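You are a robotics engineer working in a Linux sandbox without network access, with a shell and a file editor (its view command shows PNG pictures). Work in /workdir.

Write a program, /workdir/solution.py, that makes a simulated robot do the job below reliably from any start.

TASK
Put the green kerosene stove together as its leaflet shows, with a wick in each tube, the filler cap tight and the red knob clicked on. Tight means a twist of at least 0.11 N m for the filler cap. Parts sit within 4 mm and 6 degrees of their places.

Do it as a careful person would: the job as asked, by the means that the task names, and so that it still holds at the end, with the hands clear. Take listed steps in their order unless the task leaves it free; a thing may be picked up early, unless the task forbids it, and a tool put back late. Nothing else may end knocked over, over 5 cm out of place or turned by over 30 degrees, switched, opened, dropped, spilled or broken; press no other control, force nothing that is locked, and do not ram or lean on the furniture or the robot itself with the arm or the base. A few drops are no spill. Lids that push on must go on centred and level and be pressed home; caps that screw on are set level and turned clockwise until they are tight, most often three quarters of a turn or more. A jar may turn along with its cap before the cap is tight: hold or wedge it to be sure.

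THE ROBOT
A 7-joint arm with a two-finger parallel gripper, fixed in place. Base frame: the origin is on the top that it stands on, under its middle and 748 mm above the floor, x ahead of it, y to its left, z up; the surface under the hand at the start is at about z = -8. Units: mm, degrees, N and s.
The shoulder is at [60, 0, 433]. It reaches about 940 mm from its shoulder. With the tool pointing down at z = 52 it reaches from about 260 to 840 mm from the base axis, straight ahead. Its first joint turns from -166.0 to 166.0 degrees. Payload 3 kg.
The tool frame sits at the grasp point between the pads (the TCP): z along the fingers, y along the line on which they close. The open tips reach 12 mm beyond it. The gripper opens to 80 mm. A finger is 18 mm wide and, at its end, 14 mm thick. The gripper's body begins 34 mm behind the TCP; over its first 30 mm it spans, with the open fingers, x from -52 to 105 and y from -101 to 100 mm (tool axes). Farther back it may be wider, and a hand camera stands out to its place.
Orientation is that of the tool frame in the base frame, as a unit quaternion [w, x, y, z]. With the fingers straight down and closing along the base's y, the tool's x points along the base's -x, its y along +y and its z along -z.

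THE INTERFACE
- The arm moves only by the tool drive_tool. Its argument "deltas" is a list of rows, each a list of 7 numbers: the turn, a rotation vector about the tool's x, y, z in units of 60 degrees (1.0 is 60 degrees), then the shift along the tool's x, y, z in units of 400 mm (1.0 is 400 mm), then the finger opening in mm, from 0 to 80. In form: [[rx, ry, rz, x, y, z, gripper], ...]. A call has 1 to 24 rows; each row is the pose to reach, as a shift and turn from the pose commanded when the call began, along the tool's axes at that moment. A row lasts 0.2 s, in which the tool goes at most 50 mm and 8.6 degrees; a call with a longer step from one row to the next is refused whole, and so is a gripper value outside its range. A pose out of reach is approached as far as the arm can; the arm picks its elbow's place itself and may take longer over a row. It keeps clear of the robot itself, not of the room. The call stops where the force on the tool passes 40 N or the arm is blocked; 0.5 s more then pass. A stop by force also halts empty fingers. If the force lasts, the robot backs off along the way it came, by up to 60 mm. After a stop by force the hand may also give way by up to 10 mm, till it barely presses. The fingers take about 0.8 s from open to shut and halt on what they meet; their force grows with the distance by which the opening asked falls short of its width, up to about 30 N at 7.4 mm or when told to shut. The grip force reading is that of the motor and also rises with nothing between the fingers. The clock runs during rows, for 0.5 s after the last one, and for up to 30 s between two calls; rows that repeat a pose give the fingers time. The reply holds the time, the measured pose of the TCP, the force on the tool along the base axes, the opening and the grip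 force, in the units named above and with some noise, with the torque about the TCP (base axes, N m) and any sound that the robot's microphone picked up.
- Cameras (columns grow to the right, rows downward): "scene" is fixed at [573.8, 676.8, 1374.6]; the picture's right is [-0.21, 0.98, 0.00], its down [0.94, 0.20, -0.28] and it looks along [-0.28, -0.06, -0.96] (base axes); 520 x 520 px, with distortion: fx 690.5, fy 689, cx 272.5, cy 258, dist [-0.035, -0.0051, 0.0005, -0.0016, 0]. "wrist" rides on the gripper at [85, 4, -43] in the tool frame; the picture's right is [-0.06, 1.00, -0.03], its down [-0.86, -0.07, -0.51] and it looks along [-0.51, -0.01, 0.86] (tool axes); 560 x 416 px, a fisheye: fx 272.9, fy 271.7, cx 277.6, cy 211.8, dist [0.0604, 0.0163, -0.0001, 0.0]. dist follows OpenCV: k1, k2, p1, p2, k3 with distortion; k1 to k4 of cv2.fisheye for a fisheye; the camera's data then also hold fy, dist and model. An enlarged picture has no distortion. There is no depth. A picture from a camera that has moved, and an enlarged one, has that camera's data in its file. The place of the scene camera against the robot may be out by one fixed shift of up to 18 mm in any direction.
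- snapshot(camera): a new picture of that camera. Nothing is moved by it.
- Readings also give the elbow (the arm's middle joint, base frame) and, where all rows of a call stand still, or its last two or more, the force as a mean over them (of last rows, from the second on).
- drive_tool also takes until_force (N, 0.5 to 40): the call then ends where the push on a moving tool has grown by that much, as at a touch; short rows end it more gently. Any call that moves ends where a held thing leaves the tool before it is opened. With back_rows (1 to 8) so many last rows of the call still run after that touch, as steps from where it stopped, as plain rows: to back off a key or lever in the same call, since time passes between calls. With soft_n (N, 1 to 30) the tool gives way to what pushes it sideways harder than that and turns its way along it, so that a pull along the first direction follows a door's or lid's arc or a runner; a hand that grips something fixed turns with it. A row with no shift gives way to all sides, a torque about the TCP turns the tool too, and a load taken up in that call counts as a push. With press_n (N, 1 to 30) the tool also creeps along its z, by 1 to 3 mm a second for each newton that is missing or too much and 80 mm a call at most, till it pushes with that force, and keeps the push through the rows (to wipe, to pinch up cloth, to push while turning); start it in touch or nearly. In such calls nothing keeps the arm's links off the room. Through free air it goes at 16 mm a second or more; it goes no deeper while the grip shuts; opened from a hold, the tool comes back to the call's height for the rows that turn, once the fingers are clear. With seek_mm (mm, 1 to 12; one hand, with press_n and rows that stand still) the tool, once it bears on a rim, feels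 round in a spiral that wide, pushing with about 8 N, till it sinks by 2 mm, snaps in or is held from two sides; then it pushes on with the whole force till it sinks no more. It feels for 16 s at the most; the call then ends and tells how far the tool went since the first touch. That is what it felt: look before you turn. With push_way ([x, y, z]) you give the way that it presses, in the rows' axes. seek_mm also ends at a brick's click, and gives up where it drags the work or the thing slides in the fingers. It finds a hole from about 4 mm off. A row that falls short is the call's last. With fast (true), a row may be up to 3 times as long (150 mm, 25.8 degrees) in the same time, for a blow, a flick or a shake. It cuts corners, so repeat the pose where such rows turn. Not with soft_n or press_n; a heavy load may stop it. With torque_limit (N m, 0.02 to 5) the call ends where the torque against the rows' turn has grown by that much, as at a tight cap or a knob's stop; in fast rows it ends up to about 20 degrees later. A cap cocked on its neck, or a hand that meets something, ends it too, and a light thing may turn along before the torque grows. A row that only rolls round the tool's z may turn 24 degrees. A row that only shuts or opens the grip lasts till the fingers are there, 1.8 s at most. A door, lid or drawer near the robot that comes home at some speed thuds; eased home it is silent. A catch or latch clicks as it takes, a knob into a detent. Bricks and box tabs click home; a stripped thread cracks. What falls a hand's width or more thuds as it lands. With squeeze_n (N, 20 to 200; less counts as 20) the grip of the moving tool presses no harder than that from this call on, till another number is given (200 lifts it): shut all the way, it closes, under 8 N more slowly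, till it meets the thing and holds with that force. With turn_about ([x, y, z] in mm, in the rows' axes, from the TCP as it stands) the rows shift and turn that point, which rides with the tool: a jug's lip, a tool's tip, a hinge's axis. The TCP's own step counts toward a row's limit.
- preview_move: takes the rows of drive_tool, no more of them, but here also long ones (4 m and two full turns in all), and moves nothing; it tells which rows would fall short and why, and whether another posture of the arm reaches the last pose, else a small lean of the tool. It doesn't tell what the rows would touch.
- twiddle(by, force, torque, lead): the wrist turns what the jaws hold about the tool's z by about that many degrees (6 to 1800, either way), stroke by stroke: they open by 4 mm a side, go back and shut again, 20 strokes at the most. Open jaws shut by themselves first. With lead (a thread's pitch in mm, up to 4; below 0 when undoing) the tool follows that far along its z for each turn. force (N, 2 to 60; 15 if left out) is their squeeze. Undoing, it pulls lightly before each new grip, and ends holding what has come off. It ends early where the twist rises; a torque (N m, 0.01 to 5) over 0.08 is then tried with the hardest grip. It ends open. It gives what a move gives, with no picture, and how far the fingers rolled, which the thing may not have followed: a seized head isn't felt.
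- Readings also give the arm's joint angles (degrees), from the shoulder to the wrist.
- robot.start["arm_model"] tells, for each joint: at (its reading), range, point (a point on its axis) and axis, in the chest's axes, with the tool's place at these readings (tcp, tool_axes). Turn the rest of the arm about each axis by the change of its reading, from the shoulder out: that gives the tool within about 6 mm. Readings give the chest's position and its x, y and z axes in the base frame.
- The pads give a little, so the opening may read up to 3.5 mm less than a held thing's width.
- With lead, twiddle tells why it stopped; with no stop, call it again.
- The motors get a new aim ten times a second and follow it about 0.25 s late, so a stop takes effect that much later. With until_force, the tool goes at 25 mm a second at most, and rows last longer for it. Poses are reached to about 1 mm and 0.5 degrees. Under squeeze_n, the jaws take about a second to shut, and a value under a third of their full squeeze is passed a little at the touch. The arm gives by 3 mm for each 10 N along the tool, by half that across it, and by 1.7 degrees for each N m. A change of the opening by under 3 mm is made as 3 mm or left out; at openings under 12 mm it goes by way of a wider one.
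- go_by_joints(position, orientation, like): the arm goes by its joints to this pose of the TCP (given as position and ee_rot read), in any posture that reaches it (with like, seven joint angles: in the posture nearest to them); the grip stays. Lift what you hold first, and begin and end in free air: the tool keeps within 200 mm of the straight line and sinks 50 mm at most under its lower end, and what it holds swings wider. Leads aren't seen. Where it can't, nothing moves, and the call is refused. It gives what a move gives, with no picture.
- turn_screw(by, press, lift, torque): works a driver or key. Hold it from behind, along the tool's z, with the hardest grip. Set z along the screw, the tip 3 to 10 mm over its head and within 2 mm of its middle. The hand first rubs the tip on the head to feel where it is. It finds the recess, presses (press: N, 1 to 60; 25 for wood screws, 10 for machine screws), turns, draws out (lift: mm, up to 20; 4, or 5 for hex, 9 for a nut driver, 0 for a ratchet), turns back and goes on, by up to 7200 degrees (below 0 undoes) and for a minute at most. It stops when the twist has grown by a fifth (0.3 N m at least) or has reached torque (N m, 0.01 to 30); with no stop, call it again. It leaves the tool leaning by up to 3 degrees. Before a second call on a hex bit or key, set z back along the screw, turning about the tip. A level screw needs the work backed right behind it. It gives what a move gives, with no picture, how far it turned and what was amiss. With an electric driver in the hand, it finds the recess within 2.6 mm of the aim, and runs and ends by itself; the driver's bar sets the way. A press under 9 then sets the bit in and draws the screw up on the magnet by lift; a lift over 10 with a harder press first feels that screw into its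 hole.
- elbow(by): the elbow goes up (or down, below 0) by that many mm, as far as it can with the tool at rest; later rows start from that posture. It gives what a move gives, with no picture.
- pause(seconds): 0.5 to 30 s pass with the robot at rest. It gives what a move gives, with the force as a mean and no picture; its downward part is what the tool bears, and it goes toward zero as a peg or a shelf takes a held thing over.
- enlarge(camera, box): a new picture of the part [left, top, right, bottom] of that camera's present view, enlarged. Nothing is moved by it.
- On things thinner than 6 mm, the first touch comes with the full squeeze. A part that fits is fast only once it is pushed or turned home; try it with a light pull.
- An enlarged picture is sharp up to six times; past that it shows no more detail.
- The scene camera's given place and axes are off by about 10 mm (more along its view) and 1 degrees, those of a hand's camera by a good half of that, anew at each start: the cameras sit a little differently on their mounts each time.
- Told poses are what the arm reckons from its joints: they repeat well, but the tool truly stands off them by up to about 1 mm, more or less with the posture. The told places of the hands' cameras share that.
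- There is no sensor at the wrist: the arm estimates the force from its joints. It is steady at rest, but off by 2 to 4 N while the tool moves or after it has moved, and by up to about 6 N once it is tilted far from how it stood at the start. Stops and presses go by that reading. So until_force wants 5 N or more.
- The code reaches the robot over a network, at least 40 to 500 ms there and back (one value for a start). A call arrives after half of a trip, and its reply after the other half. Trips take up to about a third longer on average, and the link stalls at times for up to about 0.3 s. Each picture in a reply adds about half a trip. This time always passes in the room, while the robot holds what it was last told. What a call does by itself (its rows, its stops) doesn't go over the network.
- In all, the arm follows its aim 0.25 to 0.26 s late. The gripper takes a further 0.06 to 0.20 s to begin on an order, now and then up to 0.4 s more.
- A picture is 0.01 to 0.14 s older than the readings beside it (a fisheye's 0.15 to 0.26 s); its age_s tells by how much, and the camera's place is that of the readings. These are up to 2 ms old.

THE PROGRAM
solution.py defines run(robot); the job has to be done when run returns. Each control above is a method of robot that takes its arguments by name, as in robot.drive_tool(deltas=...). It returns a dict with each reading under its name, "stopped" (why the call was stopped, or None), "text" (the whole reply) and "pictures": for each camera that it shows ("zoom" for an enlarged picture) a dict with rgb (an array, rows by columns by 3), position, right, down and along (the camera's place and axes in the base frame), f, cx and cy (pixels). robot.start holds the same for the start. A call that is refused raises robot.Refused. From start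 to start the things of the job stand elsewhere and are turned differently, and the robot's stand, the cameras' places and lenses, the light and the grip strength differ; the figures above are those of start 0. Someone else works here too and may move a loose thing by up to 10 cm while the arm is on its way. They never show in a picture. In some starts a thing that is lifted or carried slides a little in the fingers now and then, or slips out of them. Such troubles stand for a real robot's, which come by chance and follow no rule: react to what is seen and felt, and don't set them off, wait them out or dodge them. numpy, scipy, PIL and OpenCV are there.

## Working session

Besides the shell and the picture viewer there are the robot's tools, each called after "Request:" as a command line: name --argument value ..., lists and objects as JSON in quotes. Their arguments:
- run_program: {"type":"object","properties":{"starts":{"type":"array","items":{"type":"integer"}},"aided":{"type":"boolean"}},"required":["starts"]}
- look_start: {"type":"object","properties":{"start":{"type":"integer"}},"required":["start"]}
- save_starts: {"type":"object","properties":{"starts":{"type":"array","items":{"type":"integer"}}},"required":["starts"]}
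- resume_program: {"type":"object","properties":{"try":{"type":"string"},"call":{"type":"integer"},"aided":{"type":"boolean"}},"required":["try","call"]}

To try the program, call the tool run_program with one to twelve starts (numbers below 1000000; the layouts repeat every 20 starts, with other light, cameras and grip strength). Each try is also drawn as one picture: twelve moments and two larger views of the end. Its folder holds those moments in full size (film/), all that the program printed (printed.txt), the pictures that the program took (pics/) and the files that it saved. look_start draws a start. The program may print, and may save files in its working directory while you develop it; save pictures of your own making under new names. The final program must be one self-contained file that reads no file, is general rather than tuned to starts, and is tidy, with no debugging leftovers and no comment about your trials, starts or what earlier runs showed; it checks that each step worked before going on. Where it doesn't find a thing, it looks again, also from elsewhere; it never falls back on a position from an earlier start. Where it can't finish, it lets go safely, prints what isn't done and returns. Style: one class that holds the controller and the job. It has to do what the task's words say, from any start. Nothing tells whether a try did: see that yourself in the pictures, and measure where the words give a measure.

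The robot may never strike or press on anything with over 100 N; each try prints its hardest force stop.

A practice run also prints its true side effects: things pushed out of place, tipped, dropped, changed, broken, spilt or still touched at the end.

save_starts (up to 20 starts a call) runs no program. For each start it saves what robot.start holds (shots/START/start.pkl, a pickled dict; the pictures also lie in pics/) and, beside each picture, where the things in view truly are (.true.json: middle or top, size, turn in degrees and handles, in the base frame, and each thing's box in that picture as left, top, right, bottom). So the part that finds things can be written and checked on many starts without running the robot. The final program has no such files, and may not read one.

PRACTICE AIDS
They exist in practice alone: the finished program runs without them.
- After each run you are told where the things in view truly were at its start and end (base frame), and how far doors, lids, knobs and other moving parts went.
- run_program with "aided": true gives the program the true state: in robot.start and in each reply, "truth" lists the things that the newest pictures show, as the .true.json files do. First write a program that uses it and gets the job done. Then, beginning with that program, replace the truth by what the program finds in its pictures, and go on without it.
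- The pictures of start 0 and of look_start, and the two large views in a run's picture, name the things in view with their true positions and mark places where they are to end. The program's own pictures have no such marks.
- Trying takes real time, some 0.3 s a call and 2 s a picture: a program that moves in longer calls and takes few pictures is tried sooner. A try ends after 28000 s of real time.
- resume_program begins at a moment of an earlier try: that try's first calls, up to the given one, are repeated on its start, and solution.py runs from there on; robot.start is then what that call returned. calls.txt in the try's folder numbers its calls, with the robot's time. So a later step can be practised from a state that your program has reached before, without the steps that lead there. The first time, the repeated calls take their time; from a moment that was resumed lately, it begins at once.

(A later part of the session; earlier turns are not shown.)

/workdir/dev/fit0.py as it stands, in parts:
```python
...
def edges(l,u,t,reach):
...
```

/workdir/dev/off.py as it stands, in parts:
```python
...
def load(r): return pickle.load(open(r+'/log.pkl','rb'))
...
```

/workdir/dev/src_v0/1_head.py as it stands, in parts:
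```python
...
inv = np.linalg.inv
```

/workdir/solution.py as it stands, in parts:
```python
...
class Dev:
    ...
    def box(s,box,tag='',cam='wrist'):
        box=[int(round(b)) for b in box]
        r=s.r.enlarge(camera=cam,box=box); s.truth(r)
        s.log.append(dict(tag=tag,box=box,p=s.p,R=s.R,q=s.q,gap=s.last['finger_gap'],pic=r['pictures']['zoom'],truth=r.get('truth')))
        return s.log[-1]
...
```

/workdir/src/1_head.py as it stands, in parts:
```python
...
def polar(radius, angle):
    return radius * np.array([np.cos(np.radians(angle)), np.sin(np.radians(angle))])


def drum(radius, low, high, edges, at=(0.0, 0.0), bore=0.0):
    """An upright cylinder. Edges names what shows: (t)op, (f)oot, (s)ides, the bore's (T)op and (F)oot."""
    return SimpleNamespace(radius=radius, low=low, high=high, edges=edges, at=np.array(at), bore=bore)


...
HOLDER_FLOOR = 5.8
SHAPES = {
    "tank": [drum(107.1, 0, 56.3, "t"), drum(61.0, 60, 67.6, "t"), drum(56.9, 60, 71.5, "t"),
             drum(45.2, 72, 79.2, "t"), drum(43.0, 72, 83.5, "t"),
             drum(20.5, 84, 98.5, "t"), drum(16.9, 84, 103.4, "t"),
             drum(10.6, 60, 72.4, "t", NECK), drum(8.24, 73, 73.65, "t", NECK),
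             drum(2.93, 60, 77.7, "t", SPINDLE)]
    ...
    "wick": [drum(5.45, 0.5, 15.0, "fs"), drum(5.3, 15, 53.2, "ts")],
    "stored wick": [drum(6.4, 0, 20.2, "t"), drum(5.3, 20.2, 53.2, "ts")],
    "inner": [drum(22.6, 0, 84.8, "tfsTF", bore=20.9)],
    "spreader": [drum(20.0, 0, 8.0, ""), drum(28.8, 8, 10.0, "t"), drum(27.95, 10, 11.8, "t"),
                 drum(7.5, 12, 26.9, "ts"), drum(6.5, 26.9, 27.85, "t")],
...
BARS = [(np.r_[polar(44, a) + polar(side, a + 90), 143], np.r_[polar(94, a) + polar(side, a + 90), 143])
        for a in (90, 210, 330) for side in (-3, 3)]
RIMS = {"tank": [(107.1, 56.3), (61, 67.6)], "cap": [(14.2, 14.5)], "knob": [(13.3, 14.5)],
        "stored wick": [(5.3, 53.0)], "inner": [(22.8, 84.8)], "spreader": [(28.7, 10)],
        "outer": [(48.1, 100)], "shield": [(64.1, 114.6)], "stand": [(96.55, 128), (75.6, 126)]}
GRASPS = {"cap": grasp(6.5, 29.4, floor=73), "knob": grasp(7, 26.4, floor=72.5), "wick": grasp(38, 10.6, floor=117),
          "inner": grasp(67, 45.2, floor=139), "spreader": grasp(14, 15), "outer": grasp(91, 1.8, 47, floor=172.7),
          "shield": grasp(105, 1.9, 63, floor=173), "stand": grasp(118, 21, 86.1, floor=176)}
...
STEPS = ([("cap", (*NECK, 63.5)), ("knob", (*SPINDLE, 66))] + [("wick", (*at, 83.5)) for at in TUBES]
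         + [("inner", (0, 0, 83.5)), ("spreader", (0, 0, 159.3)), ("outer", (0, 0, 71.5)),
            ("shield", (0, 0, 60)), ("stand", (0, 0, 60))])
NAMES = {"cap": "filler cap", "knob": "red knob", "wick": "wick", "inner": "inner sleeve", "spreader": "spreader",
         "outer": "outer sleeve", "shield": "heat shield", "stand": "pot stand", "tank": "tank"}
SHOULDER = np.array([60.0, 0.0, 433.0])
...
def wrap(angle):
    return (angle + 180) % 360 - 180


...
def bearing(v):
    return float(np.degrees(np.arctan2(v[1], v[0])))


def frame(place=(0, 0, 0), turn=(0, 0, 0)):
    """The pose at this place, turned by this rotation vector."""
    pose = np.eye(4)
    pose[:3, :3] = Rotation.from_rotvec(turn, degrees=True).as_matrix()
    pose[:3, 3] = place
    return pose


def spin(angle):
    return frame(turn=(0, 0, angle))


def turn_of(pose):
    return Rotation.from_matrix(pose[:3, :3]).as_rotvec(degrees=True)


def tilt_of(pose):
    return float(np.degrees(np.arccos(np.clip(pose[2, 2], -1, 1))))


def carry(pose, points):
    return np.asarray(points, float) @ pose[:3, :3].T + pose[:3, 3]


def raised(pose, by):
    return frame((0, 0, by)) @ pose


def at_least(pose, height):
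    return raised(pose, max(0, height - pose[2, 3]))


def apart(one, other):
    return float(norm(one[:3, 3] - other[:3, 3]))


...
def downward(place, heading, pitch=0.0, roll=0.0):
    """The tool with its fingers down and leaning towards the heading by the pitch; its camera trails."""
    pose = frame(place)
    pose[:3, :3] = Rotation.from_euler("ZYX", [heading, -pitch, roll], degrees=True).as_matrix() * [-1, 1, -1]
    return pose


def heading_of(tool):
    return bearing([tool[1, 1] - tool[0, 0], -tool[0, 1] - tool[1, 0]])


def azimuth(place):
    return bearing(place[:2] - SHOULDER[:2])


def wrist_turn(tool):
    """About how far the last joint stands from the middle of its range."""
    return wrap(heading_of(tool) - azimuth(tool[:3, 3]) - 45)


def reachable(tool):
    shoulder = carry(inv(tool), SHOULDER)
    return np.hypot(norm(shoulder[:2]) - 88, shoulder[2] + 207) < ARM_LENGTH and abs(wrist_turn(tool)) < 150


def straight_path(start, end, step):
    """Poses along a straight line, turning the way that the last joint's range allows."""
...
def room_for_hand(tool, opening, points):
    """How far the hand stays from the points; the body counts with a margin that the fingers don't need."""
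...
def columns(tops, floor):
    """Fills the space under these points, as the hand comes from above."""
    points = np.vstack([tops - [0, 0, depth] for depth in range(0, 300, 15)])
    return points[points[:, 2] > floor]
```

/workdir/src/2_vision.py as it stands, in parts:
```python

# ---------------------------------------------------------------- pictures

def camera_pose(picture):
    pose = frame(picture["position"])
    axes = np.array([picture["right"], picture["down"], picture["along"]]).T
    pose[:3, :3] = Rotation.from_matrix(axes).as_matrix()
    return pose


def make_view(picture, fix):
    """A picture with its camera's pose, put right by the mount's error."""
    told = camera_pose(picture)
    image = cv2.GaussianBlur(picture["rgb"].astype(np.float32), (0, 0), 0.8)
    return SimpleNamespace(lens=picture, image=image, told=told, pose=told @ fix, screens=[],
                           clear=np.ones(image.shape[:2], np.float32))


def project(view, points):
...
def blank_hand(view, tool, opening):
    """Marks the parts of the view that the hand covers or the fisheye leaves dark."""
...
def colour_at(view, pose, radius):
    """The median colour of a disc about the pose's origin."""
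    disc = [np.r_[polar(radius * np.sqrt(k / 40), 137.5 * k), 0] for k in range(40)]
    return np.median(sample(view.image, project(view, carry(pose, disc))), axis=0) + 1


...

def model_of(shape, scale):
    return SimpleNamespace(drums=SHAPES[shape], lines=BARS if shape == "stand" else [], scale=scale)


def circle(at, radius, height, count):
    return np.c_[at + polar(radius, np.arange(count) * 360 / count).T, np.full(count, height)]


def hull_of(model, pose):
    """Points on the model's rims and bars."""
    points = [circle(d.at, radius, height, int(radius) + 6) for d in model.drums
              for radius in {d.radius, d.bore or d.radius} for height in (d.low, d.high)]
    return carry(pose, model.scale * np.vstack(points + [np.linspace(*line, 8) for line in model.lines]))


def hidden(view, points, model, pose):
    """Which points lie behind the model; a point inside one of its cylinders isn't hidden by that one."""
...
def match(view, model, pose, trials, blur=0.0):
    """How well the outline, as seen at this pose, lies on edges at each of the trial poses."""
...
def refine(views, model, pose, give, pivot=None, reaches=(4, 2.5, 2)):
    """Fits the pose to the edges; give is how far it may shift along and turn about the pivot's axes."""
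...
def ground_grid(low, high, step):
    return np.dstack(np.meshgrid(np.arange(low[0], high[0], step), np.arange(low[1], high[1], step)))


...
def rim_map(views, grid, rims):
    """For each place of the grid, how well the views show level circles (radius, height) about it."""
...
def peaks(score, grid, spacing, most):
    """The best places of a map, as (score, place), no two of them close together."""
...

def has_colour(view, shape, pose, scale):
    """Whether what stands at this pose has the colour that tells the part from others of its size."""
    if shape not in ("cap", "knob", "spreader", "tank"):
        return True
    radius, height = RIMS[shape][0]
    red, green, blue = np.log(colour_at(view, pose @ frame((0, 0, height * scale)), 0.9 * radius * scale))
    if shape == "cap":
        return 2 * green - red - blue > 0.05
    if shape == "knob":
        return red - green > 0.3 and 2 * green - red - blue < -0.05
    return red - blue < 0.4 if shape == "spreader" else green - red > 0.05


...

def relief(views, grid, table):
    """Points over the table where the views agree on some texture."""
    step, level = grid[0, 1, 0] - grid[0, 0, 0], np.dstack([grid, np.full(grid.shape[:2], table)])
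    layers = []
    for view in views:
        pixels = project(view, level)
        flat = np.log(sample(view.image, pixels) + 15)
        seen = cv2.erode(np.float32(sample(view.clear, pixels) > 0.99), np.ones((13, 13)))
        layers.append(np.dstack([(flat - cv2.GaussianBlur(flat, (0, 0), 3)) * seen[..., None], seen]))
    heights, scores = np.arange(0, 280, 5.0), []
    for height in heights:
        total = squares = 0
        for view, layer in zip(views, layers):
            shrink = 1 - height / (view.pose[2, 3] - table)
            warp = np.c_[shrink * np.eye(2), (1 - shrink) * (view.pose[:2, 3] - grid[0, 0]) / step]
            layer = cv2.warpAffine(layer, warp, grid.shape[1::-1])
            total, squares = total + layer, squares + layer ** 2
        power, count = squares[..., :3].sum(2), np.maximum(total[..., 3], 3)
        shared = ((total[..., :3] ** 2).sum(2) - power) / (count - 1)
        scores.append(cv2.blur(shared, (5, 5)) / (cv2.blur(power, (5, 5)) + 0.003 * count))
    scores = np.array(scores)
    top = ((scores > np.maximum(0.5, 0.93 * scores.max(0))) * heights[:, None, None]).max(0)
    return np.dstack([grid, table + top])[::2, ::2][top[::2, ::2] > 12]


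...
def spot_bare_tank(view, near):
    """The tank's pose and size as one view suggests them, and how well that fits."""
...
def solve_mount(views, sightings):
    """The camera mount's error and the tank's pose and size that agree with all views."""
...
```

```bash
cd /workdir && python - <<'E'
s=open('src/2_vision.py').read()
s=s.replace('''def model_of(shape, scale):
    return SimpleNamespace(drums=SHAPES[shape], lines=BARS if shape == "stand" else [], scale=scale)
''','''def model_of(shape, scale, fitted=()):
    """A shape at its size; the parts fitted to it, as (kind, seat), only hide its edges."""
    covers = [drum(d.radius, d.low + seat[2], d.high + seat[2], "", d.at + seat[:2], d.bore)
              for kind, seat in fitted for d in SHAPES[kind]]
    bare = [d for d in SHAPES[shape] if not any(norm(c.at - d.at) < 1 and not c.bore and c.radius > d.radius
                                                and c.low < d.high < c.high for c in covers)]
    return SimpleNamespace(shape=shape, drums=bare + covers, lines=BARS if shape == "stand" else [], scale=scale)
''')
a=s.index('def has_colour'); b=s.index('def relief')
s=s[:a]+'''def has_colour(view, model, pose):
    """Whether what stands at this pose has the colour that tells the part from others of its size."""
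    if model.shape not in ("cap", "knob", "spreader", "tank"):
        return True
    radius, height = model.scale * np.array(RIMS[model.shape][0])
    red, green, blue = np.log(colour_at(view, pose @ frame((0, 0, height)), 0.85 * radius))
    if model.shape == "cap":
        return 2 * green - red - blue > 0.05
    if model.shape == "knob":
        return red - green > 0.3 and 2 * green - red - blue < -0.05
    return red - blue < 0.4 if model.shape == "spreader" else green - red > 0.05


def stand_up(view, model, foot):
    """The best upright pose of a model with its foot near this place, and how well the view bears it out."""
    pose = frame(foot)
    turns = {"tank": 360, "stand": 120}.get(model.shape, 0)
    if turns:
        pose = refine([view], model, pose, (2, 2, 0, 0, 0, 0), reaches=(5, 3))
        sectors = [[pose @ spin(start + a) for a in range(15)] for start in range(0, turns, 15)]
        pose = pose @ spin(np.argmax([match(view, model, trials[7], trials, 1) for trials in sectors]))
    pose = refine([view], model, pose, (2, 2, 0, 0, 0, 2 * bool(turns)))
    return pose, support(view, model, pose)


def rims_of(model, level):
    return [(radius * model.scale, level + height * model.scale) for radius, height in RIMS[model.shape]]


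def spot(view, model, near, span, most=3):
    """The upright things of this shape that a view shows around a place, as (pose, support), best first."""
    rims = rims_of(model, near[2])
    grid = ground_grid(near[:2] - span - rims[0][0], near[:2] + span + rims[0][0], 0.8)
    found = [stand_up(view, model, np.r_[place, near[2]])
             for _, place in peaks(rim_map([view], grid, rims), grid, 10, most)]
    return sorted([f for f in found if has_colour(view, model, f[0])], key=lambda f: -f[1])


'''+s[b:]
open('src/2_vision.py','w').write(s)
s=open('src/1_head.py').read()
s=s.replace('''NAMES = {''','''# How far over its seat a part is still clear of everything, and how far over it the first touch may come.
ENTRIES = {"cap": (17, 6), "knob": (17, 8), "wick": (37, 2), "inner": (59, 2), "spreader": (15, 2),
           "outer": (20, 2), "shield": (20, 2), "stand": (22, 2.5)}
NAMES = {''')
open('src/1_head.py','w').write(s)
E
cat > src/3_job.py <<'E'


# ---------------------------------------------------------------- the controller and the job

class StoveJob:
    """Drives the arm and assembles the stove. A step that goes wrong raises RuntimeError and is tried again."""

    def __init__(self, robot):
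        self.robot = robot
        self.reply = self.tool = self.aim = None
        self.note(robot.start)
        self.opening = 80.0
        self.lens = robot.snapshot(camera="wrist")["pictures"]["wrist"]
        self.mount = inv(self.tool) @ camera_pose(self.lens)
        self.fix = np.eye(4)
        self.scale = 1.0
        self.table = 0.0
        self.tank = None
        self.fitted = []
        self.loose = []
        self.load = None
        self.clutter = np.zeros((0, 3))

    # ------------------------------------------------------------ moving

    def note(self, reply):
        self.reply = reply
        self.tool = frame(reply["position"])
        self.tool[:3, :3] = Rotation.from_quat(np.roll(reply["ee_rot"], -1)).as_matrix()
        self.aim = self.tool

    def drive(self, poses, **options):
        """One call through these poses. Rows count from the commanded pose, which self.aim keeps track of."""
        changes = [inv(self.aim) @ pose for pose in poses]
        rows = [np.r_[turn_of(change) / 60, change[:3, 3] / 400, self.opening].tolist() for change in changes]
        self.note(self.robot.drive_tool(deltas=rows, **options))
        miss = inv(poses[-1]) @ self.tool
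        if not self.reply["stopped"] and "press_n" not in options and norm(miss[:3, 3]) < 8 and norm(turn_of(miss)) < 3:
            self.aim = poses[-1] @ frame(0.35 * miss[:3, 3], 0.35 * turn_of(miss))
        if self.load and self.reply["finger_gap"] < 0.4 * self.load.gap:
            self.load = None
            raise RuntimeError("it slipped out of the fingers")

    def move(self, goal, step=40, **options):
        """Goes straight to the goal and tells whether nothing stopped it."""
        for _ in range(6):
            poses = straight_path(self.aim, goal, step) + [goal]
            self.drive(poses[:24], **options)
            if self.reply["stopped"] or len(poses) <= 24:
                break
        return not self.reply["stopped"]

    def feel(self, goal, force=7):
        """Goes slowly to the goal, ending at a touch; tells whether it got there."""
        while not self.move(goal, 10, until_force=force):
            touched = self.tool
            if self.move(goal, 10, until_force=force):
                break
            if apart(touched, self.tool) < 1.5:
                return False
        return True

    def settle(self, goal):
        for _ in range(3):
            if apart(goal, self.tool) > 0.5:
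                self.drive([goal] * 2)

    def open_to(self, opening, **options):
        self.opening = float(opening)
        self.drive([self.aim], **options)

    def obstacles(self, without=None):
        """The tops of all that is known to stand around."""
        plate = ground_grid((-170, -170), (171, 171), 20).reshape(-1, 2)
        tops = [self.clutter, np.c_[plate, np.full(len(plate), 45)], circle(SHOULDER[:2], 110, 290, 40)]
        tops += [hull_of(part.model, part.pose) for part in self.loose if part is not without]
        return np.vstack(tops + [hull_of(self.stove(), self.tank)])

    def nearby(self, pose, without=None):
        tops = self.obstacles(without)
        points = columns(tops[norm(tops[:, :2] - pose[:2, 3], axis=1) < 280], pose[2, 3] - 25)
        return points[np.unique(np.round(points / 5), axis=0, return_index=True)[1]]

    def safe_height(self, goal):
        """How high the tool has to pass on its way to the goal."""
        if self.tank is None:
            return 300
        tops, way = self.obstacles(), goal[:2, 3] - self.tool[:2, 3]
        off = tops[:, :2] - self.tool[:2, 3]
        distance = norm(off - np.outer(np.clip(off @ way / max(way @ way, 1e-6), 0, 1), way), axis=1)
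        height = tops[distance < 130, 2].max(initial=self.table + 135) + 30
        if self.load:
            hull = hull_of(self.load.model, self.tool @ self.load.held) - self.tool[:3, 3]
            under = tops[distance < norm(hull[:, :2], axis=1).max() + 30, 2]
            height = max(height, under.max(initial=self.table + 135) + 18 - hull[:, 2].min())
        return height

    def rise(self, height):
        if self.tool[2, 3] < height - 3 and not self.move(at_least(self.aim, height), 25):
            raise RuntimeError("the hand was stopped on its way up")

    def fly(self, goal):
        """Goes to the goal, or as low over it as is safe all the way."""
        height = self.safe_height(goal)
        self.rise(height)
        if not self.move(at_least(goal, height), 25 if self.load else 35):
            raise RuntimeError("the hand was stopped on its way")

    def lower(self, goal):
        if not self.feel(goal):
            raise RuntimeError("the hand met something on its way down")

    # ------------------------------------------------------------ looking

    def stove(self):
        return model_of("tank", self.scale, self.fitted)

    def look(self, point=None, radius=95):
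        """A view from the wrist, enlarged around the point where that shows more."""
        half = np.inf
        if point is not None:
            eye = SimpleNamespace(lens=self.lens, pose=self.tool @ self.mount @ self.fix)
            half = self.lens["f"] * np.arctan(radius / norm(point - eye.pose[:3, 3]))
        if half < 165:
            middle = np.clip(project(eye, point), half, np.array(self.lens["rgb"].shape[1::-1]) - half)
            box = [int(edge) for edge in np.r_[middle - half, middle + half]]
            view = make_view(self.robot.enlarge(camera="wrist", box=box)["pictures"]["zoom"], self.fix)
        else:
            view = make_view(self.robot.snapshot(camera="wrist")["pictures"]["wrist"], self.fix)
        view.tool = view.told @ inv(self.mount)
        blank_hand(view, view.tool, self.reply["finger_gap"])
        return view

    def overview(self, around, radius):
        """A wide view from high over the work."""
        slant = np.degrees(np.arctan2(520 - radius, 540) - np.arctan2(-self.mount[0, 2], self.mount[2, 2]))
        eye = np.r_[SHOULDER[:2] + polar(radius, around), 540]
        self.rise(420)
        self.move(downward(eye, around, slant) @ frame(-self.mount[:3, 3]))
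        return self.look()

    def facing(self, point, heading, distance, pitch=0.0, roll=0.0):
        """The tool's pose from which its camera sees the point well clear of the fingers."""
        sight = distance * np.array([-np.sin(np.radians(26)), 0, np.cos(np.radians(26))])
        return downward(point, heading, pitch, roll) @ frame(-sight - self.mount[:3, 3])

    def inspect(self, model, pose, elsewhere=False):
        """A close view of what is expected at the pose, from a side where little hides it."""
        hull = hull_of(model, pose)
        middle = np.r_[pose[:2, 3], hull[:, 2].mean()]
        radius = max(95, 15 + norm(hull - middle, axis=1).max())
        screens = [(part.model, part.pose) for part in self.loose if apart(part.pose, pose) > 15]
        screens += [(self.stove(), self.tank)] * (model.shape != "tank")
        options = []
        for heading in heading_of(self.tool) + np.arange(0, 360, 20):
            tool = self.facing(middle, heading, max(2.1 * radius, (self.table + 250 - middle[2]) / 0.9))
            eye = SimpleNamespace(pose=tool @ self.mount)
            change = abs(wrap(heading - heading_of(self.tool)))
            if reachable(tool) and norm(eye.pose[:2, 3] - SHOULDER[:2]) > 250:
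                covered = sum(hidden(eye, hull, *screen).mean() for screen in screens)
                options.append((covered + (elsewhere and change < 70) + abs(wrist_turn(tool)) / 1500
                                + abs(wrist_turn(tool) - wrist_turn(self.tool)) / 1000, tool))
        if options:
            self.fly(min(options, key=lambda option: option[0])[1])
        view = self.look(middle, radius)
        view.screens = screens
        return view

    def calibrate(self):
        """Finds the tank, and by it the stove's size, the table's height and the camera mount's error."""
        start = azimuth(self.tool[:3, 3])
        for around in np.clip(start + np.array([0, 30, -30, 70, -70]), -120, 120):
            view = self.overview(around, 500)
            grid = ground_grid(view.pose[:2, 3] - 500, view.pose[:2, 3] + 500, 2.5)
            hints = [hint for size in np.arange(0.88, 1.12, 0.025)
                     for hint in peaks(rim_map([view], grid, rims_of(model_of("tank", size), -5)), grid, 100, 2)
                     if has_colour(view, model_of("tank", size), frame(np.r_[hint[1], -5]))]
            if hints and self.measure_tank(max(hints, key=lambda hint: hint[0])[1]):
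                return
        raise RuntimeError("the tank was not found")

    def measure_tank(self, near):
        views, sightings = [], []
        for turn, distance, pitch, roll in ((0, 330, -15, 0), (-80, 230, 0, 0), (0, 230, -22, -22),
                                            (0, 230, -22, 22), (95, 230, 0, 0), (0, 230, 0, 0)):
            middle = np.r_[near, 80]
            self.move(self.facing(middle, azimuth(middle) + turn, distance, pitch, roll))
            view = self.look(middle, 105)
            sighting = spot_bare_tank(view, near)
            if sighting[2] > 0.65:
                views.append(view)
                sightings.append(sighting)
                near = sightings[0][0][:2, 3]
            elif not views:
                return False
        fix, tank, scale, stray = solve_mount(views, sightings)
        if len(views) < 5 or stray > 1.5:
            return False
        self.fix, self.tank, self.scale, self.table = fix, tank, scale, tank[2, 3]
        return True

    def track_tank(self, view, give=1.5):
        """Follows the tank, which slides easily."""
        pose = refine([view], self.stove(), self.tank, (give, give, 0, 0, 0, give / 1.5), reaches=(6, 4, 2.5, 2))
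        if support(view, self.stove(), pose) < 0.55:
            found = spot(view, self.stove(), self.tank[:3, 3], 120, 1)
            if not found or found[0][1] < 0.55:
                raise RuntimeError("the tank isn't where it was")
            pose = found[0][0]
        self.tank = pose

    def wanted(self, kind):
        """How many parts of this kind are still to be found."""
        known = [k for k, _ in self.fitted] + [part.kind for part in self.loose + [self.load] if part]
        return [k for k, _ in STEPS].count(kind) - known.count(kind)

    def survey(self, wide=False):
        """Looks over the whole work place for the loose parts and for whatever else stands there."""
        turns = np.arange(-90, 80, 9) if wide else np.arange(-70, 51, 10)
        views = [self.overview(azimuth(self.tank[:3, 3]) + turn, (440, 540)[k % 2]) for k, turn in enumerate(turns)]
        grid = ground_grid(self.tank[:2, 3] - 640, self.tank[:2, 3] + 640, 2.0)
        tops = self.clutter = relief(views, grid, self.table)
        self.loose = []
        for kind in ("stand", "shield", "outer", "inner", "wick", "spreader", "knob", "cap"):
            if self.wanted(kind):
                self.find(kind, views, grid)
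        for model, pose in [(part.model, part.pose) for part in self.loose] + [(self.stove(), self.tank)]:
            tops = tops[norm(tops[:, :2] - pose[:2, 3], axis=1) > rims_of(model, 0)[0][0] + 14]
        self.clutter = tops

    def find(self, kind, views, grid):
        """Has a close look at each place where the wide views suggest a part of this kind."""
        model = model_of("stored wick" if kind == "wick" else kind, self.scale)
        level = self.table + HOLDER_FLOOR * self.scale * (kind == "wick")
        hints = []
        for score, place in peaks(rim_map(views, grid, rims_of(model, level)), grid, 15, 12):
            pose = frame(np.r_[place, level])
            nearest = sorted(views, key=lambda view: apart(view.pose, pose))[:4]
            hints.append((score + np.mean([match(view, model, pose, [pose])[0] + has_colour(view, model, pose) / 2
                                           for view in nearest]), pose))
        for _, hint in sorted(hints, key=lambda hint: -hint[0])[:3 + self.wanted(kind)]:
            for elsewhere in (False, True):
                if not self.wanted(kind) or self.taken(hint):
                    break
                view = self.inspect(model, hint, elsewhere)
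                for pose, quality in spot(view, model, hint[:3, 3], *((100, 12) if kind == "wick" else (20, 2))):
                    if quality > 0.72 and self.wanted(kind) and not self.taken(pose):
                        self.loose.append(SimpleNamespace(kind=kind, model=model, pose=pose))

    def taken(self, pose):
        return apart(pose, self.tank) < 105 * self.scale or any(apart(pose, part.pose) < 15 for part in self.loose)

    # ------------------------------------------------------------ picking up

    def plan_grip(self, part):
        """The grip on a standing part that leaves the hand the most room, as (merit, pose of the tool)."""
        hold = GRASPS[part.kind]
        middle = part.pose @ frame((0, 0, hold.tips * self.scale))
        points = self.nearby(middle, part)
        headings = bearing(part.pose[:, 0]) + np.arange(0, 360, 60 if part.kind == "stand" else 10)
        options = []
        for pitch in (0, 8, -8, 15, -15, 22, -22, 29, -29):
            for (k, heading), side in product(enumerate(headings), (-1, 1) if hold.aside else (1,)):
                if part.kind == "stand" and side != (-1, 1)[k % 2]:
                    continue
                offset = np.r_[polar(side * hold.aside * self.scale, heading + 90), polar(1, abs(pitch)) @ (12, 6)]
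                tool = downward(middle[:3, 3] + offset, heading, pitch)
                if reachable(tool):
                    room = room_for_hand(tool, hold.width * self.scale + 15, points)
                    options.append((self.merit(tool, room) - abs(pitch) / 4, tool))
        if not options:
            raise RuntimeError("it is out of reach")
        return max(options, key=lambda option: option[0])

    @staticmethod
    def merit(tool, room):
        return 2 * min(room, 4) + min(room, 16) / 2 - (wrist_turn(tool) / 90) ** 2

    def pick(self, kind):
        parts = [part for part in self.loose if part.kind == kind]
        if not parts:
            raise RuntimeError("it was not found")
        (_, grip), part = max([(self.plan_grip(part), part) for part in parts], key=lambda plan: plan[0][0])
        hold, held = GRASPS[kind], inv(grip) @ part.pose
        self.rise(self.safe_height(grip))
        self.opening = hold.width * self.scale + 15
        self.fly(raised(grip, 90))
        self.confirm(part)
        self.lower(raised(part.pose @ inv(held), 40))
        self.confirm(part)
        self.lower(part.pose @ inv(held))
        self.open_to(0)
        gap = self.reply["finger_gap"]
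        if not max(0.25, hold.width * self.scale - 4) < gap < hold.width * self.scale + 2.5:
            raise RuntimeError("the fingers did not close on it")
        self.loose = [other for other in self.loose if other is not part]
        self.load = SimpleNamespace(kind=kind, model=model_of(kind, self.scale), gap=gap,
                                    held=inv(self.tool) @ part.pose)
        self.load.held[1, 3] = held[1, 3]
        self.move(raised(self.aim, 30), 8)

    def confirm(self, part):
        """Makes sure that a part still stands where it was seen."""
        hull = hull_of(part.model, part.pose)
        view = self.look(hull.mean(0), max(95, 1.4 * rims_of(part.model, 0)[0][0]))
        view.screens = [(other.model, other.pose) for other in self.loose if other is not part]
        view.screens.append((self.stove(), self.tank))
        pose = refine([view], part.model, part.pose, (0.6, 0.6, 0, 0, 0, 0.5 * (part.kind == "stand")),
                      reaches=(6, 4, 2.5))
        if support(view, part.model, pose) < 0.5:
            raise RuntimeError("it isn't where it was")
        part.pose = pose

    # ------------------------------------------------------------ putting on

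    def track_load(self, view):
        """Finds how the part sits between the fingers, where it may have slid or swung."""
        model, pose = self.load.model, view.tool @ self.load.held
        trials = [view.tool @ frame((x, 0, z), (0, swing, 0)) @ self.load.held
                  for x, z, swing in product(range(-5, 6), range(-4, 10), range(-12, 13))]
        starts = [pose, trials[match(view, model, pose, trials, 1.5).argmax()]]
        poses = [refine([view], model, start, (1, 0.3, 1, 0.7, 1.5, 0.7), view.tool, (6, 4, 2.5, 2)) for start in starts]
        merits = [support(view, model, poses[0]) + 0.03, support(view, model, poses[1])]
        self.load.held = inv(view.tool) @ poses[np.argmax(merits)]

    def plan_turn(self, seat):
        """By how much the part is best turned on its seat, for the hand's sake."""
        points, options = self.nearby(seat), []
        for turn in range(0, 360, 120 if self.load.kind == "stand" else 10):
            tool = seat @ spin(turn) @ inv(self.load.held)
            room = room_for_hand(raised(tool, ENTRIES[self.load.kind][1]), self.load.gap + 10, points)
            options.append((self.merit(tool, room) + 100 * reachable(tool)
                            - abs(wrist_turn(tool) - wrist_turn(self.tool)) / 90, turn))
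        return max(options)[1]

    def seat_pose(self, seat):
        return self.tank @ frame(self.scale * np.array(seat))

    def seated_tool(self, seat, turn):
        """Where the tool stands when what it holds is on its seat."""
        return self.seat_pose(seat) @ spin(turn) @ inv(self.load.held)

    def lowest(self, tool, kind):
        """The tool's pose, raised as far as is needed to keep the finger tips off the stove."""
        tips = carry(tool, [(-9, 0, 12), (9, 0, 12)])[:, 2].min()
        return raised(tool, max(0, self.table + GRASPS[kind].floor * self.scale - tips))

    def line_up(self, seat, give):
        view = self.look()
        self.track_load(view)
        view.screens = [(self.load.model, view.tool @ self.load.held)]
        self.track_tank(view, give)

    def place(self, kind, seat):
        clear, proud = ENTRIES[kind]
        turn = self.plan_turn(self.seat_pose(seat))
        self.fly(self.seated_tool(seat, turn))
        self.line_up(seat, 1.5)
        self.fly(self.seated_tool(seat, turn))
        self.lower(raised(self.seated_tool(seat, turn), clear * self.scale))
        self.line_up(seat, 0.3)
        goal = self.seated_tool(seat, turn)
        self.settle(raised(goal, clear * self.scale))
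        end = self.lowest(raised(goal, -1.5), kind)
        self.feel(end, 6)
        if self.tool[2, 3] > max(goal[2, 3] + proud, end[2, 3] + 2):
            raise RuntimeError("it did not go down to its seat")
        if kind == "knob":
            self.click(goal)
        opening, self.load = self.load.gap + 8, None
        self.open_to(opening)
        if kind == "cap":
            self.tighten(seat)
        self.move(raised(self.aim, 25), 8)

    def click(self, goal):
        for force in (12, 20, 29):
            self.drive([self.aim] * 8, press_n=force, push_way=(-self.aim[2, :3]).tolist())
            if "snap" in self.reply["text"] or "click" in self.reply["text"]:
                return
        raise RuntimeError("it did not click")

    def tighten(self, seat):
        neck = self.seat_pose(seat)[:3, 3]
        place = np.r_[neck[:2], self.table + 76.5 * self.scale + 12]
        heading = bearing(self.tank[:3, 3] - neck)
        turn = wrist_turn(downward(place, heading))
        tool = downward(place, heading + 45 + np.clip(turn, -110, 110) - turn)
        self.move(raised(self.aim, 30), 8)
        self.move(raised(tool, 30))
        self.lower(tool)
        self.settle(tool)
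        self.note(self.robot.twiddle(by=1080, force=20, torque=0.16, lead=2))

    def check(self, kind, seat):
        """Looks whether the part sits on its seat."""
        model = model_of(kind, self.scale)
        view = self.inspect(self.stove(), self.tank)
        self.fitted.append((kind, seat))
        self.track_tank(view)
        view.screens = [(model_of("tank", self.scale, self.fitted[:-1]), self.tank)]
        pose = refine([view], model, self.seat_pose(seat), (0.5, 0.5, 1, 1, 1, 0), reaches=(6, 4, 2.5, 2))
        if support(view, model, pose) < 0.55 or apart(pose, self.seat_pose(seat)) > 3.5 or tilt_of(pose) > 5:
            self.fitted.pop()
            raise RuntimeError("it does not sit on its seat")

    # ------------------------------------------------------------ the job

    def withdraw(self):
        if not self.load and self.opening < 1:
            self.open_to(self.reply["finger_gap"] + 10)
        self.move(raised(self.aim, 30), 8)
        self.move(at_least(self.aim, self.safe_height(self.tool)), 20)

    def fit(self, kind, seat):
        for attempt in range(4):
            try:
                if not self.load:
                    if attempt:
                        self.survey(wide=attempt > 1)
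                    self.pick(kind)
                self.place(kind, seat)
                self.check(kind, seat)
                return
            except RuntimeError as why:
                print(f"{NAMES[kind]}: {why}")
                self.withdraw()
        raise RuntimeError(f"the {NAMES[kind]} could not be put on")

    def assemble(self):
        try:
            self.calibrate()
            self.survey()
            for kind, seat in STEPS:
                self.fit(kind, seat)
            print("The stove is put together.")
        except (RuntimeError, self.robot.Refused) as why:
            print(f"Stopped: {why}. Not done:", ", ".join(NAMES[kind] for kind, _ in STEPS[len(self.fitted):]))


def run(robot):
    StoveJob(robot).assemble()
E
cat > dev/tail.py <<'E'


# ================================================================ development harness
import pickle, traceback, time, sys
np.set_printoptions(precision=1, suppress=True, linewidth=200)
_NM={'cap':'filler cap','knob':'wick knob','spreader':'flame spreader','stand':'pot stand','shield':'heat shield','outer':'outer flame sleeve','inner':'inner flame sleeve','wick':'stove wick','stored wick':'stove wick','tank':'stove tank'}
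_L=SimpleNamespace(f=None,pics=[],job=None,n=0,t=0)
def _log(*a):
    print(*a,file=_L.f,flush=True)
def _who(n=3):
    f=sys._getframe(2); out=[]
    while f:
        if isinstance(f.f_locals.get('self'),StoveJob) and f.f_code.co_name not in('drive','assemble','fit','look','move') and f.f_code.co_name[0] not in '<_': out.append(f.f_code.co_name)
        f=f.f_back
    return '<'.join(out[:n])
class _Proxy:
    def __init__(s,r): s.r=r; s.start=r.start; s.Refused=r.Refused
    def __getattr__(s,name):
        def call(**k):
            _L.n+=1
            r=getattr(s.r,name)(**k)
            if name in('snapshot','enlarge'):
                p=list(r['pictures'].values())[0]; p['idx']=len(_L.pics); p['truth']=r.get('truth'); j=_L.job
                q=dict(p); q['rgb']=cv2.imencode('.png',p['rgb'])[1]
                _L.pics.append(dict(pic=q,who=_who(),fits=[],call=_L.n,state=pickle.dumps({a:b for a,b in vars(j).items() if a not in('robot','lens','reply','clutter','views')}) if j else None,gap=j and j.reply['finger_gap']))
            elif 'position' in r:
                ex=[l[:330] for l in r['text'].split('\n') if not l.startswith(('time','position','ee_rot','contact_f','ft_t','finger_','joint','elbow','chest','mean f','stops so'))]
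                ex=[e[:60] if e.startswith('stopped in row') and 'force on the tool' in e else e for e in ex]
                T=frame(); T[:3,:3]=Rotation.from_quat(np.roll(r['ee_rot'],-1)).as_matrix()
                _log('%d t%.0f'%(_L.n,r['time']),_who(),name if name!='drive_tool' else '',np.array(r['position']),'h%.0f'%heading_of(T),'F',np.array(r['contact_force']),'Mz',r['ft_torque'][2],'g',r['finger_gap'],r['finger_force'],'el%.0f'%r['elbow'][2],*ex)
            else: _log(_L.n,name,r['text'][:400])
            return r
        return call
_support=support
def support(view,model,pose,*a,**k):
    q=_support(view,model,pose,*a,**k); i=view.lens.get('idx')
    if sys._getframe(1).f_code.co_name=='<lambda>' or i is None: return q
    _L.pics[i]['fits'].append((model,pose,q,list(view.screens)))
    top=max(d.high for d in SHAPES[model.shape]) if model.shape!='stand' else 143
    c=carry(pose,[0,0,top/2*model.scale]); T=[t for t in view.lens.get('truth') or [] if t['name']==_NM.get(model.shape)]
    e=''
    if T:
        t=min(T,key=lambda t:norm(c-t['centre'])); e='err %s tilt %s'%(c-t['centre'],t['tilt'])+(' yaw %.1f'%(wrap(3*(bearing(pose[:,0])-t['yaw']))/3) if model.shape in('tank','stand') else '')
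    x=''
    if 'track_load' in _who():
        d=inv(view.tool)@pose@inv(_L.job.load.held); x='slide %s %s'%(d[:3,3],turn_of(d))
    _log('   #%d'%i,_who(2),model.shape,'%.2f'%q,pose[:3,3],'tilt %.1f'%tilt_of(pose),'yaw %.1f'%bearing(pose[:,0]) if model.shape in('tank','stand') else '',e,x)
    return q
_print=print
def print(*a,**k):
    _print(*a,**k)
    if 'file' not in k: _log('!!',*a)
def _wrapm(name,fmt):
    f=getattr(StoveJob,name)
    def _g(self,*a,**k):
        r=f(self,*a,**k); _log('  >',name,fmt(self,r,*a)); return r
    setattr(StoveJob,name,_g)
_wrapm('plan_grip',lambda j,r,p,*a:'%s merit %.1f turn %.0f tilt %.0f'%(p.kind,r[0],wrist_turn(r[1]),180-tilt_of(r[1])))
_wrapm('measure_tank',lambda j,r,*a:'%s s %.3f table %.1f'%(r,j.scale,j.table))
def run(robot):
    _L.f=open('dev.txt','w'); t0=time.time()
    try:
        _L.job=StoveJob(_Proxy(robot))
        _main(_L.job)
    except Exception:
        print(traceback.format_exc()[-700:])
    finally:
        pickle.dump(dict(pics=_L.pics,clutter=_L.job.clutter,lens=_L.job.lens),open('log.pkl','wb'))
        _log('real',time.time()-t0,'cpu',time.process_time())
def _main(j): j.assemble()
E
cat > dev/mk.sh <<'E'
#!/bin/sh
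# mk.sh [extra.py]: solution.py with the dev harness;  mk.sh final: clean
cd /workdir
if [ "$1" = final ]; then cat src/[0-9]*.py > solution.py; else cat src/[0-9]*.py dev/tail.py $@ > solution.py; fi
python -m pyflakes solution.py 2>/dev/null | grep -v "redefinition" ; python -c "import ast;ast.parse(open('solution.py').read())"; wc -l solution.py
E
chmod +x dev/mk.sh; dev/mk.sh; df -h /workdir | tail -1; du -sh runs
```

```text
1066 solution.py
/dev/vda        252G  3.2G   78G   4% /
1.8G	runs
```

Request:
run_program --starts '[24,30,21]' --aided true

```text
start 24: the program ran to its end; ended at 844 s after 489 calls; force stops 1, the hardest at 40 N; side effects: none; picture: runs/013_start24/film.png
truly, at the start (base frame, mm): stove tank middle [118.0, 447.0, 48.0], turned 129.0 degrees; stove wick middle [222.0, 583.0, 24.0], turned 50.0 degrees; stove wick middle [195.0, 555.0, 24.0], turned 178.0 degrees; stove wick middle [195.0, 610.0, 24.0], turned -41.0 degrees; stove wick middle [167.0, 582.0, 24.0], turned -174.0 degrees; stove wick middle [167.0, 638.0, 24.0], turned -155.0 degrees; stove wick middle [139.0, 610.0, 24.0], turned -169.0 degrees; inner flame sleeve middle [37.0, 722.0, 33.0], turned 31.0 degrees; outer flame sleeve middle [-132.0, 699.0, 40.0], turned 107.0 degrees; flame spreader middle [421.0, 326.0, 7.0], turned 113.0 degrees; heat shield middle [288.0, 224.0, 47.0], turned 129.0 degrees; pot stand middle [-20.0, 600.0, 60.0], turned 160.0 degrees; filler cap middle [545.0, 226.0, 1.0], turned 22.0 degrees; wick knob middle [289.0, 477.0, 2.0], turned 35.0 degrees; plunger middle [348.0, 85.0, 53.0], turned -177.0 degrees; wick holder middle [181.0, 596.0, 6.0], turned 135.0 degrees
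truly, at the end (base frame, mm): stove tank middle [117.0, 448.0, 48.0], turned 127.0 degrees; stove wick middle [105.0, 418.0, 97.0], turned 57.0 degrees; stove wick middle [130.0, 478.0, 97.0], turned -135.0 degrees; stove wick middle [149.0, 451.0, 97.0], turned 103.0 degrees; stove wick middle [98.0, 474.0, 97.0], turned -158.0 degrees; stove wick middle [85.0, 443.0, 97.0], turned 128.0 degrees; inner flame sleeve middle [117.0, 448.0, 111.0], turned -22.0 degrees; outer flame sleeve middle [-132.0, 699.0, 40.0], turned 107.0 degrees; flame spreader middle [117.0, 449.0, 156.0], turned 151.0 degrees; heat shield middle [288.0, 224.0, 47.0], turned 129.0 degrees; pot stand middle [-30.0, 618.0, 60.0], turned 160.0 degrees; filler cap middle [181.0, 496.0, 60.0], turned 149.0 degrees; wick knob middle [42.0, 479.0, 64.0], turned 21.0 degrees; stove leaflet middle [-169.0, 401.0, 122.0], turned 131.0 degrees; wick holder middle [181.0, 596.0, 6.0], turned 135.0 degrees
red knob: it did not click
red knob: it did not click
outer sleeve: it was not found
outer sleeve: it was not found
outer sleeve: it was not found
outer sleeve: it was not found
Stopped: the outer sleeve could not be put on. Not done: outer sleeve, heat shield, pot stand

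start 30: the program ran to its end; ended at 311 s after 174 calls; force stops 0; side effects: kero wick0 is still touched; picture: runs/013_start30/film.png
truly, at the start (base frame, mm): stove tank middle [415.0, 298.0, 49.0], turned 99.0 degrees; stove wick middle [562.0, 485.0, 25.0], turned -165.0 degrees; stove wick middle [524.0, 477.0, 25.0], turned -122.0 degrees; stove wick middle [554.0, 523.0, 25.0], turned 91.0 degrees; stove wick middle [516.0, 515.0, 25.0], turned 4.0 degrees; stove wick middle [547.0, 561.0, 25.0], turned -168.0 degrees; stove wick middle [509.0, 553.0, 25.0], turned -88.0 degrees; inner flame sleeve middle [501.0, 633.0, 34.0], turned 25.0 degrees; outer flame sleeve middle [303.0, 662.0, 41.0], turned 31.0 degrees; flame spreader middle [536.0, -49.0, 8.0], turned -42.0 degrees; heat shield middle [335.0, 24.0, 48.0], turned 9.0 degrees; pot stand middle [364.0, 508.0, 61.0], turned 94.0 degrees; filler cap middle [556.0, 129.0, 2.0], turned 19.0 degrees; wick knob middle [558.0, 177.0, 3.0], turned -103.0 degrees; plunger middle [339.0, -121.0, 55.0], turned 98.0 degrees
truly, at the end (base frame, mm): stove tank middle [414.0, 297.0, 49.0], turned 99.0 degrees; stove wick middle [412.0, 325.0, 174.0], turned -176.0 degrees; stove wick middle [524.0, 477.0, 25.0], turned -122.0 degrees; stove wick middle [554.0, 523.0, 25.0], turned 91.0 degrees; stove wick middle [516.0, 515.0, 25.0], turned 4.0 degrees; stove wick middle [547.0, 561.0, 25.0], turned -168.0 degrees; stove wick middle [509.0, 553.0, 25.0], turned -88.0 degrees; inner flame sleeve middle [501.0, 633.0, 34.0], turned 25.0 degrees; outer flame sleeve middle [303.0, 662.0, 41.0], turned 31.0 degrees; flame spreader middle [536.0, -49.0, 8.0], turned -42.0 degrees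; heat shield middle [335.0, 24.0, 48.0], turned 9.0 degrees; pot stand middle [364.0, 508.0, 61.0], turned 94.0 degrees; filler cap middle [493.0, 309.0, 61.0], turned 70.0 degrees; wick knob middle [363.0, 359.0, 65.0], turned -123.0 degrees; wick holder middle [535.0, 519.0, 7.0], turned 101.0 degrees; stove leaflet middle [122.0, 418.0, 125.0], turned 94.0 degrees
wick: it did not go down to its seat
wick: it did not go down to its seat
wick: it did not go down to its seat
wick: it did not go down to its seat
Stopped: the wick could not be put on. Not done: wick, wick, wick, wick, wick, wick, inner sleeve, spreader, outer sleeve, heat shield, pot stand

start 21: the program ran to its end; ended at 413 s after 213 calls; force stops 0; side effects: kero wick1 is still touched; picture: runs/013_start21/film.png
truly, at the start (base frame, mm): stove tank middle [161.0, 479.0, 57.0], turned 52.0 degrees; stove wick middle [160.0, 705.0, 32.0], turned 44.0 degrees; stove wick middle [132.0, 673.0, 32.0], turned 178.0 degrees; stove wick middle [127.0, 733.0, 32.0], turned -177.0 degrees; stove wick middle [99.0, 700.0, 32.0], turned -159.0 degrees; stove wick middle [94.0, 760.0, 32.0], turned -47.0 degrees; stove wick middle [67.0, 727.0, 32.0], turned 28.0 degrees; inner flame sleeve middle [-26.0, 807.0, 41.0], turned -126.0 degrees; outer flame sleeve middle [-118.0, 710.0, 49.0], turned -145.0 degrees; flame spreader middle [523.0, 295.0, 12.0], turned -131.0 degrees; heat shield middle [-5.0, 604.0, 56.0], turned 144.0 degrees; pot stand middle [312.0, 249.0, 71.0], turned 177.0 degrees; filler cap middle [441.0, 368.0, 6.0], turned 82.0 degrees; wick knob middle [247.0, 648.0, 7.0], turned -161.0 degrees; stove leaflet middle [-119.0, 430.0, 126.0], turned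 138.0 degrees; wick holder middle [113.0, 716.0, 11.0], turned 140.0 degrees
truly, at the end (base frame, mm): stove tank middle [138.0, 456.0, 57.0], turned 44.0 degrees; stove wick middle [160.0, 705.0, 32.0], turned 44.0 degrees; stove wick middle [128.0, 491.0, 181.0], turned -130.0 degrees; stove wick middle [127.0, 733.0, 32.0], turned -177.0 degrees; stove wick middle [163.0, 481.0, 111.0], turned 180.0 degrees; stove wick middle [94.0, 760.0, 32.0], turned -47.0 degrees; stove wick middle [67.0, 727.0, 32.0], turned 28.0 degrees; inner flame sleeve middle [-26.0, 807.0, 41.0], turned -126.0 degrees; outer flame sleeve middle [-118.0, 710.0, 49.0], turned -145.0 degrees; flame spreader middle [523.0, 295.0, 12.0], turned -131.0 degrees; heat shield middle [-5.0, 604.0, 56.0], turned 144.0 degrees; pot stand middle [310.0, 242.0, 71.0], turned 179.0 degrees; filler cap middle [198.0, 393.0, 73.0], turned -34.0 degrees; wick knob middle [163.0, 541.0, 75.0], turned -166.0 degrees; stove leaflet middle [-124.0, 427.0, 126.0], turned 136.0 degrees; wick holder middle [113.0, 716.0, 11.0], turned 140.0 degrees
wick: it did not go down to its seat
wick: it did not go down to its seat
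wick: it did not go down to its seat
wick: it did not go down to its seat
Stopped: the wick could not be put on. Not done: wick, wick, wick, wick, wick, inner sleeve, spreader, outer sleeve, heat shield, pot stand
```

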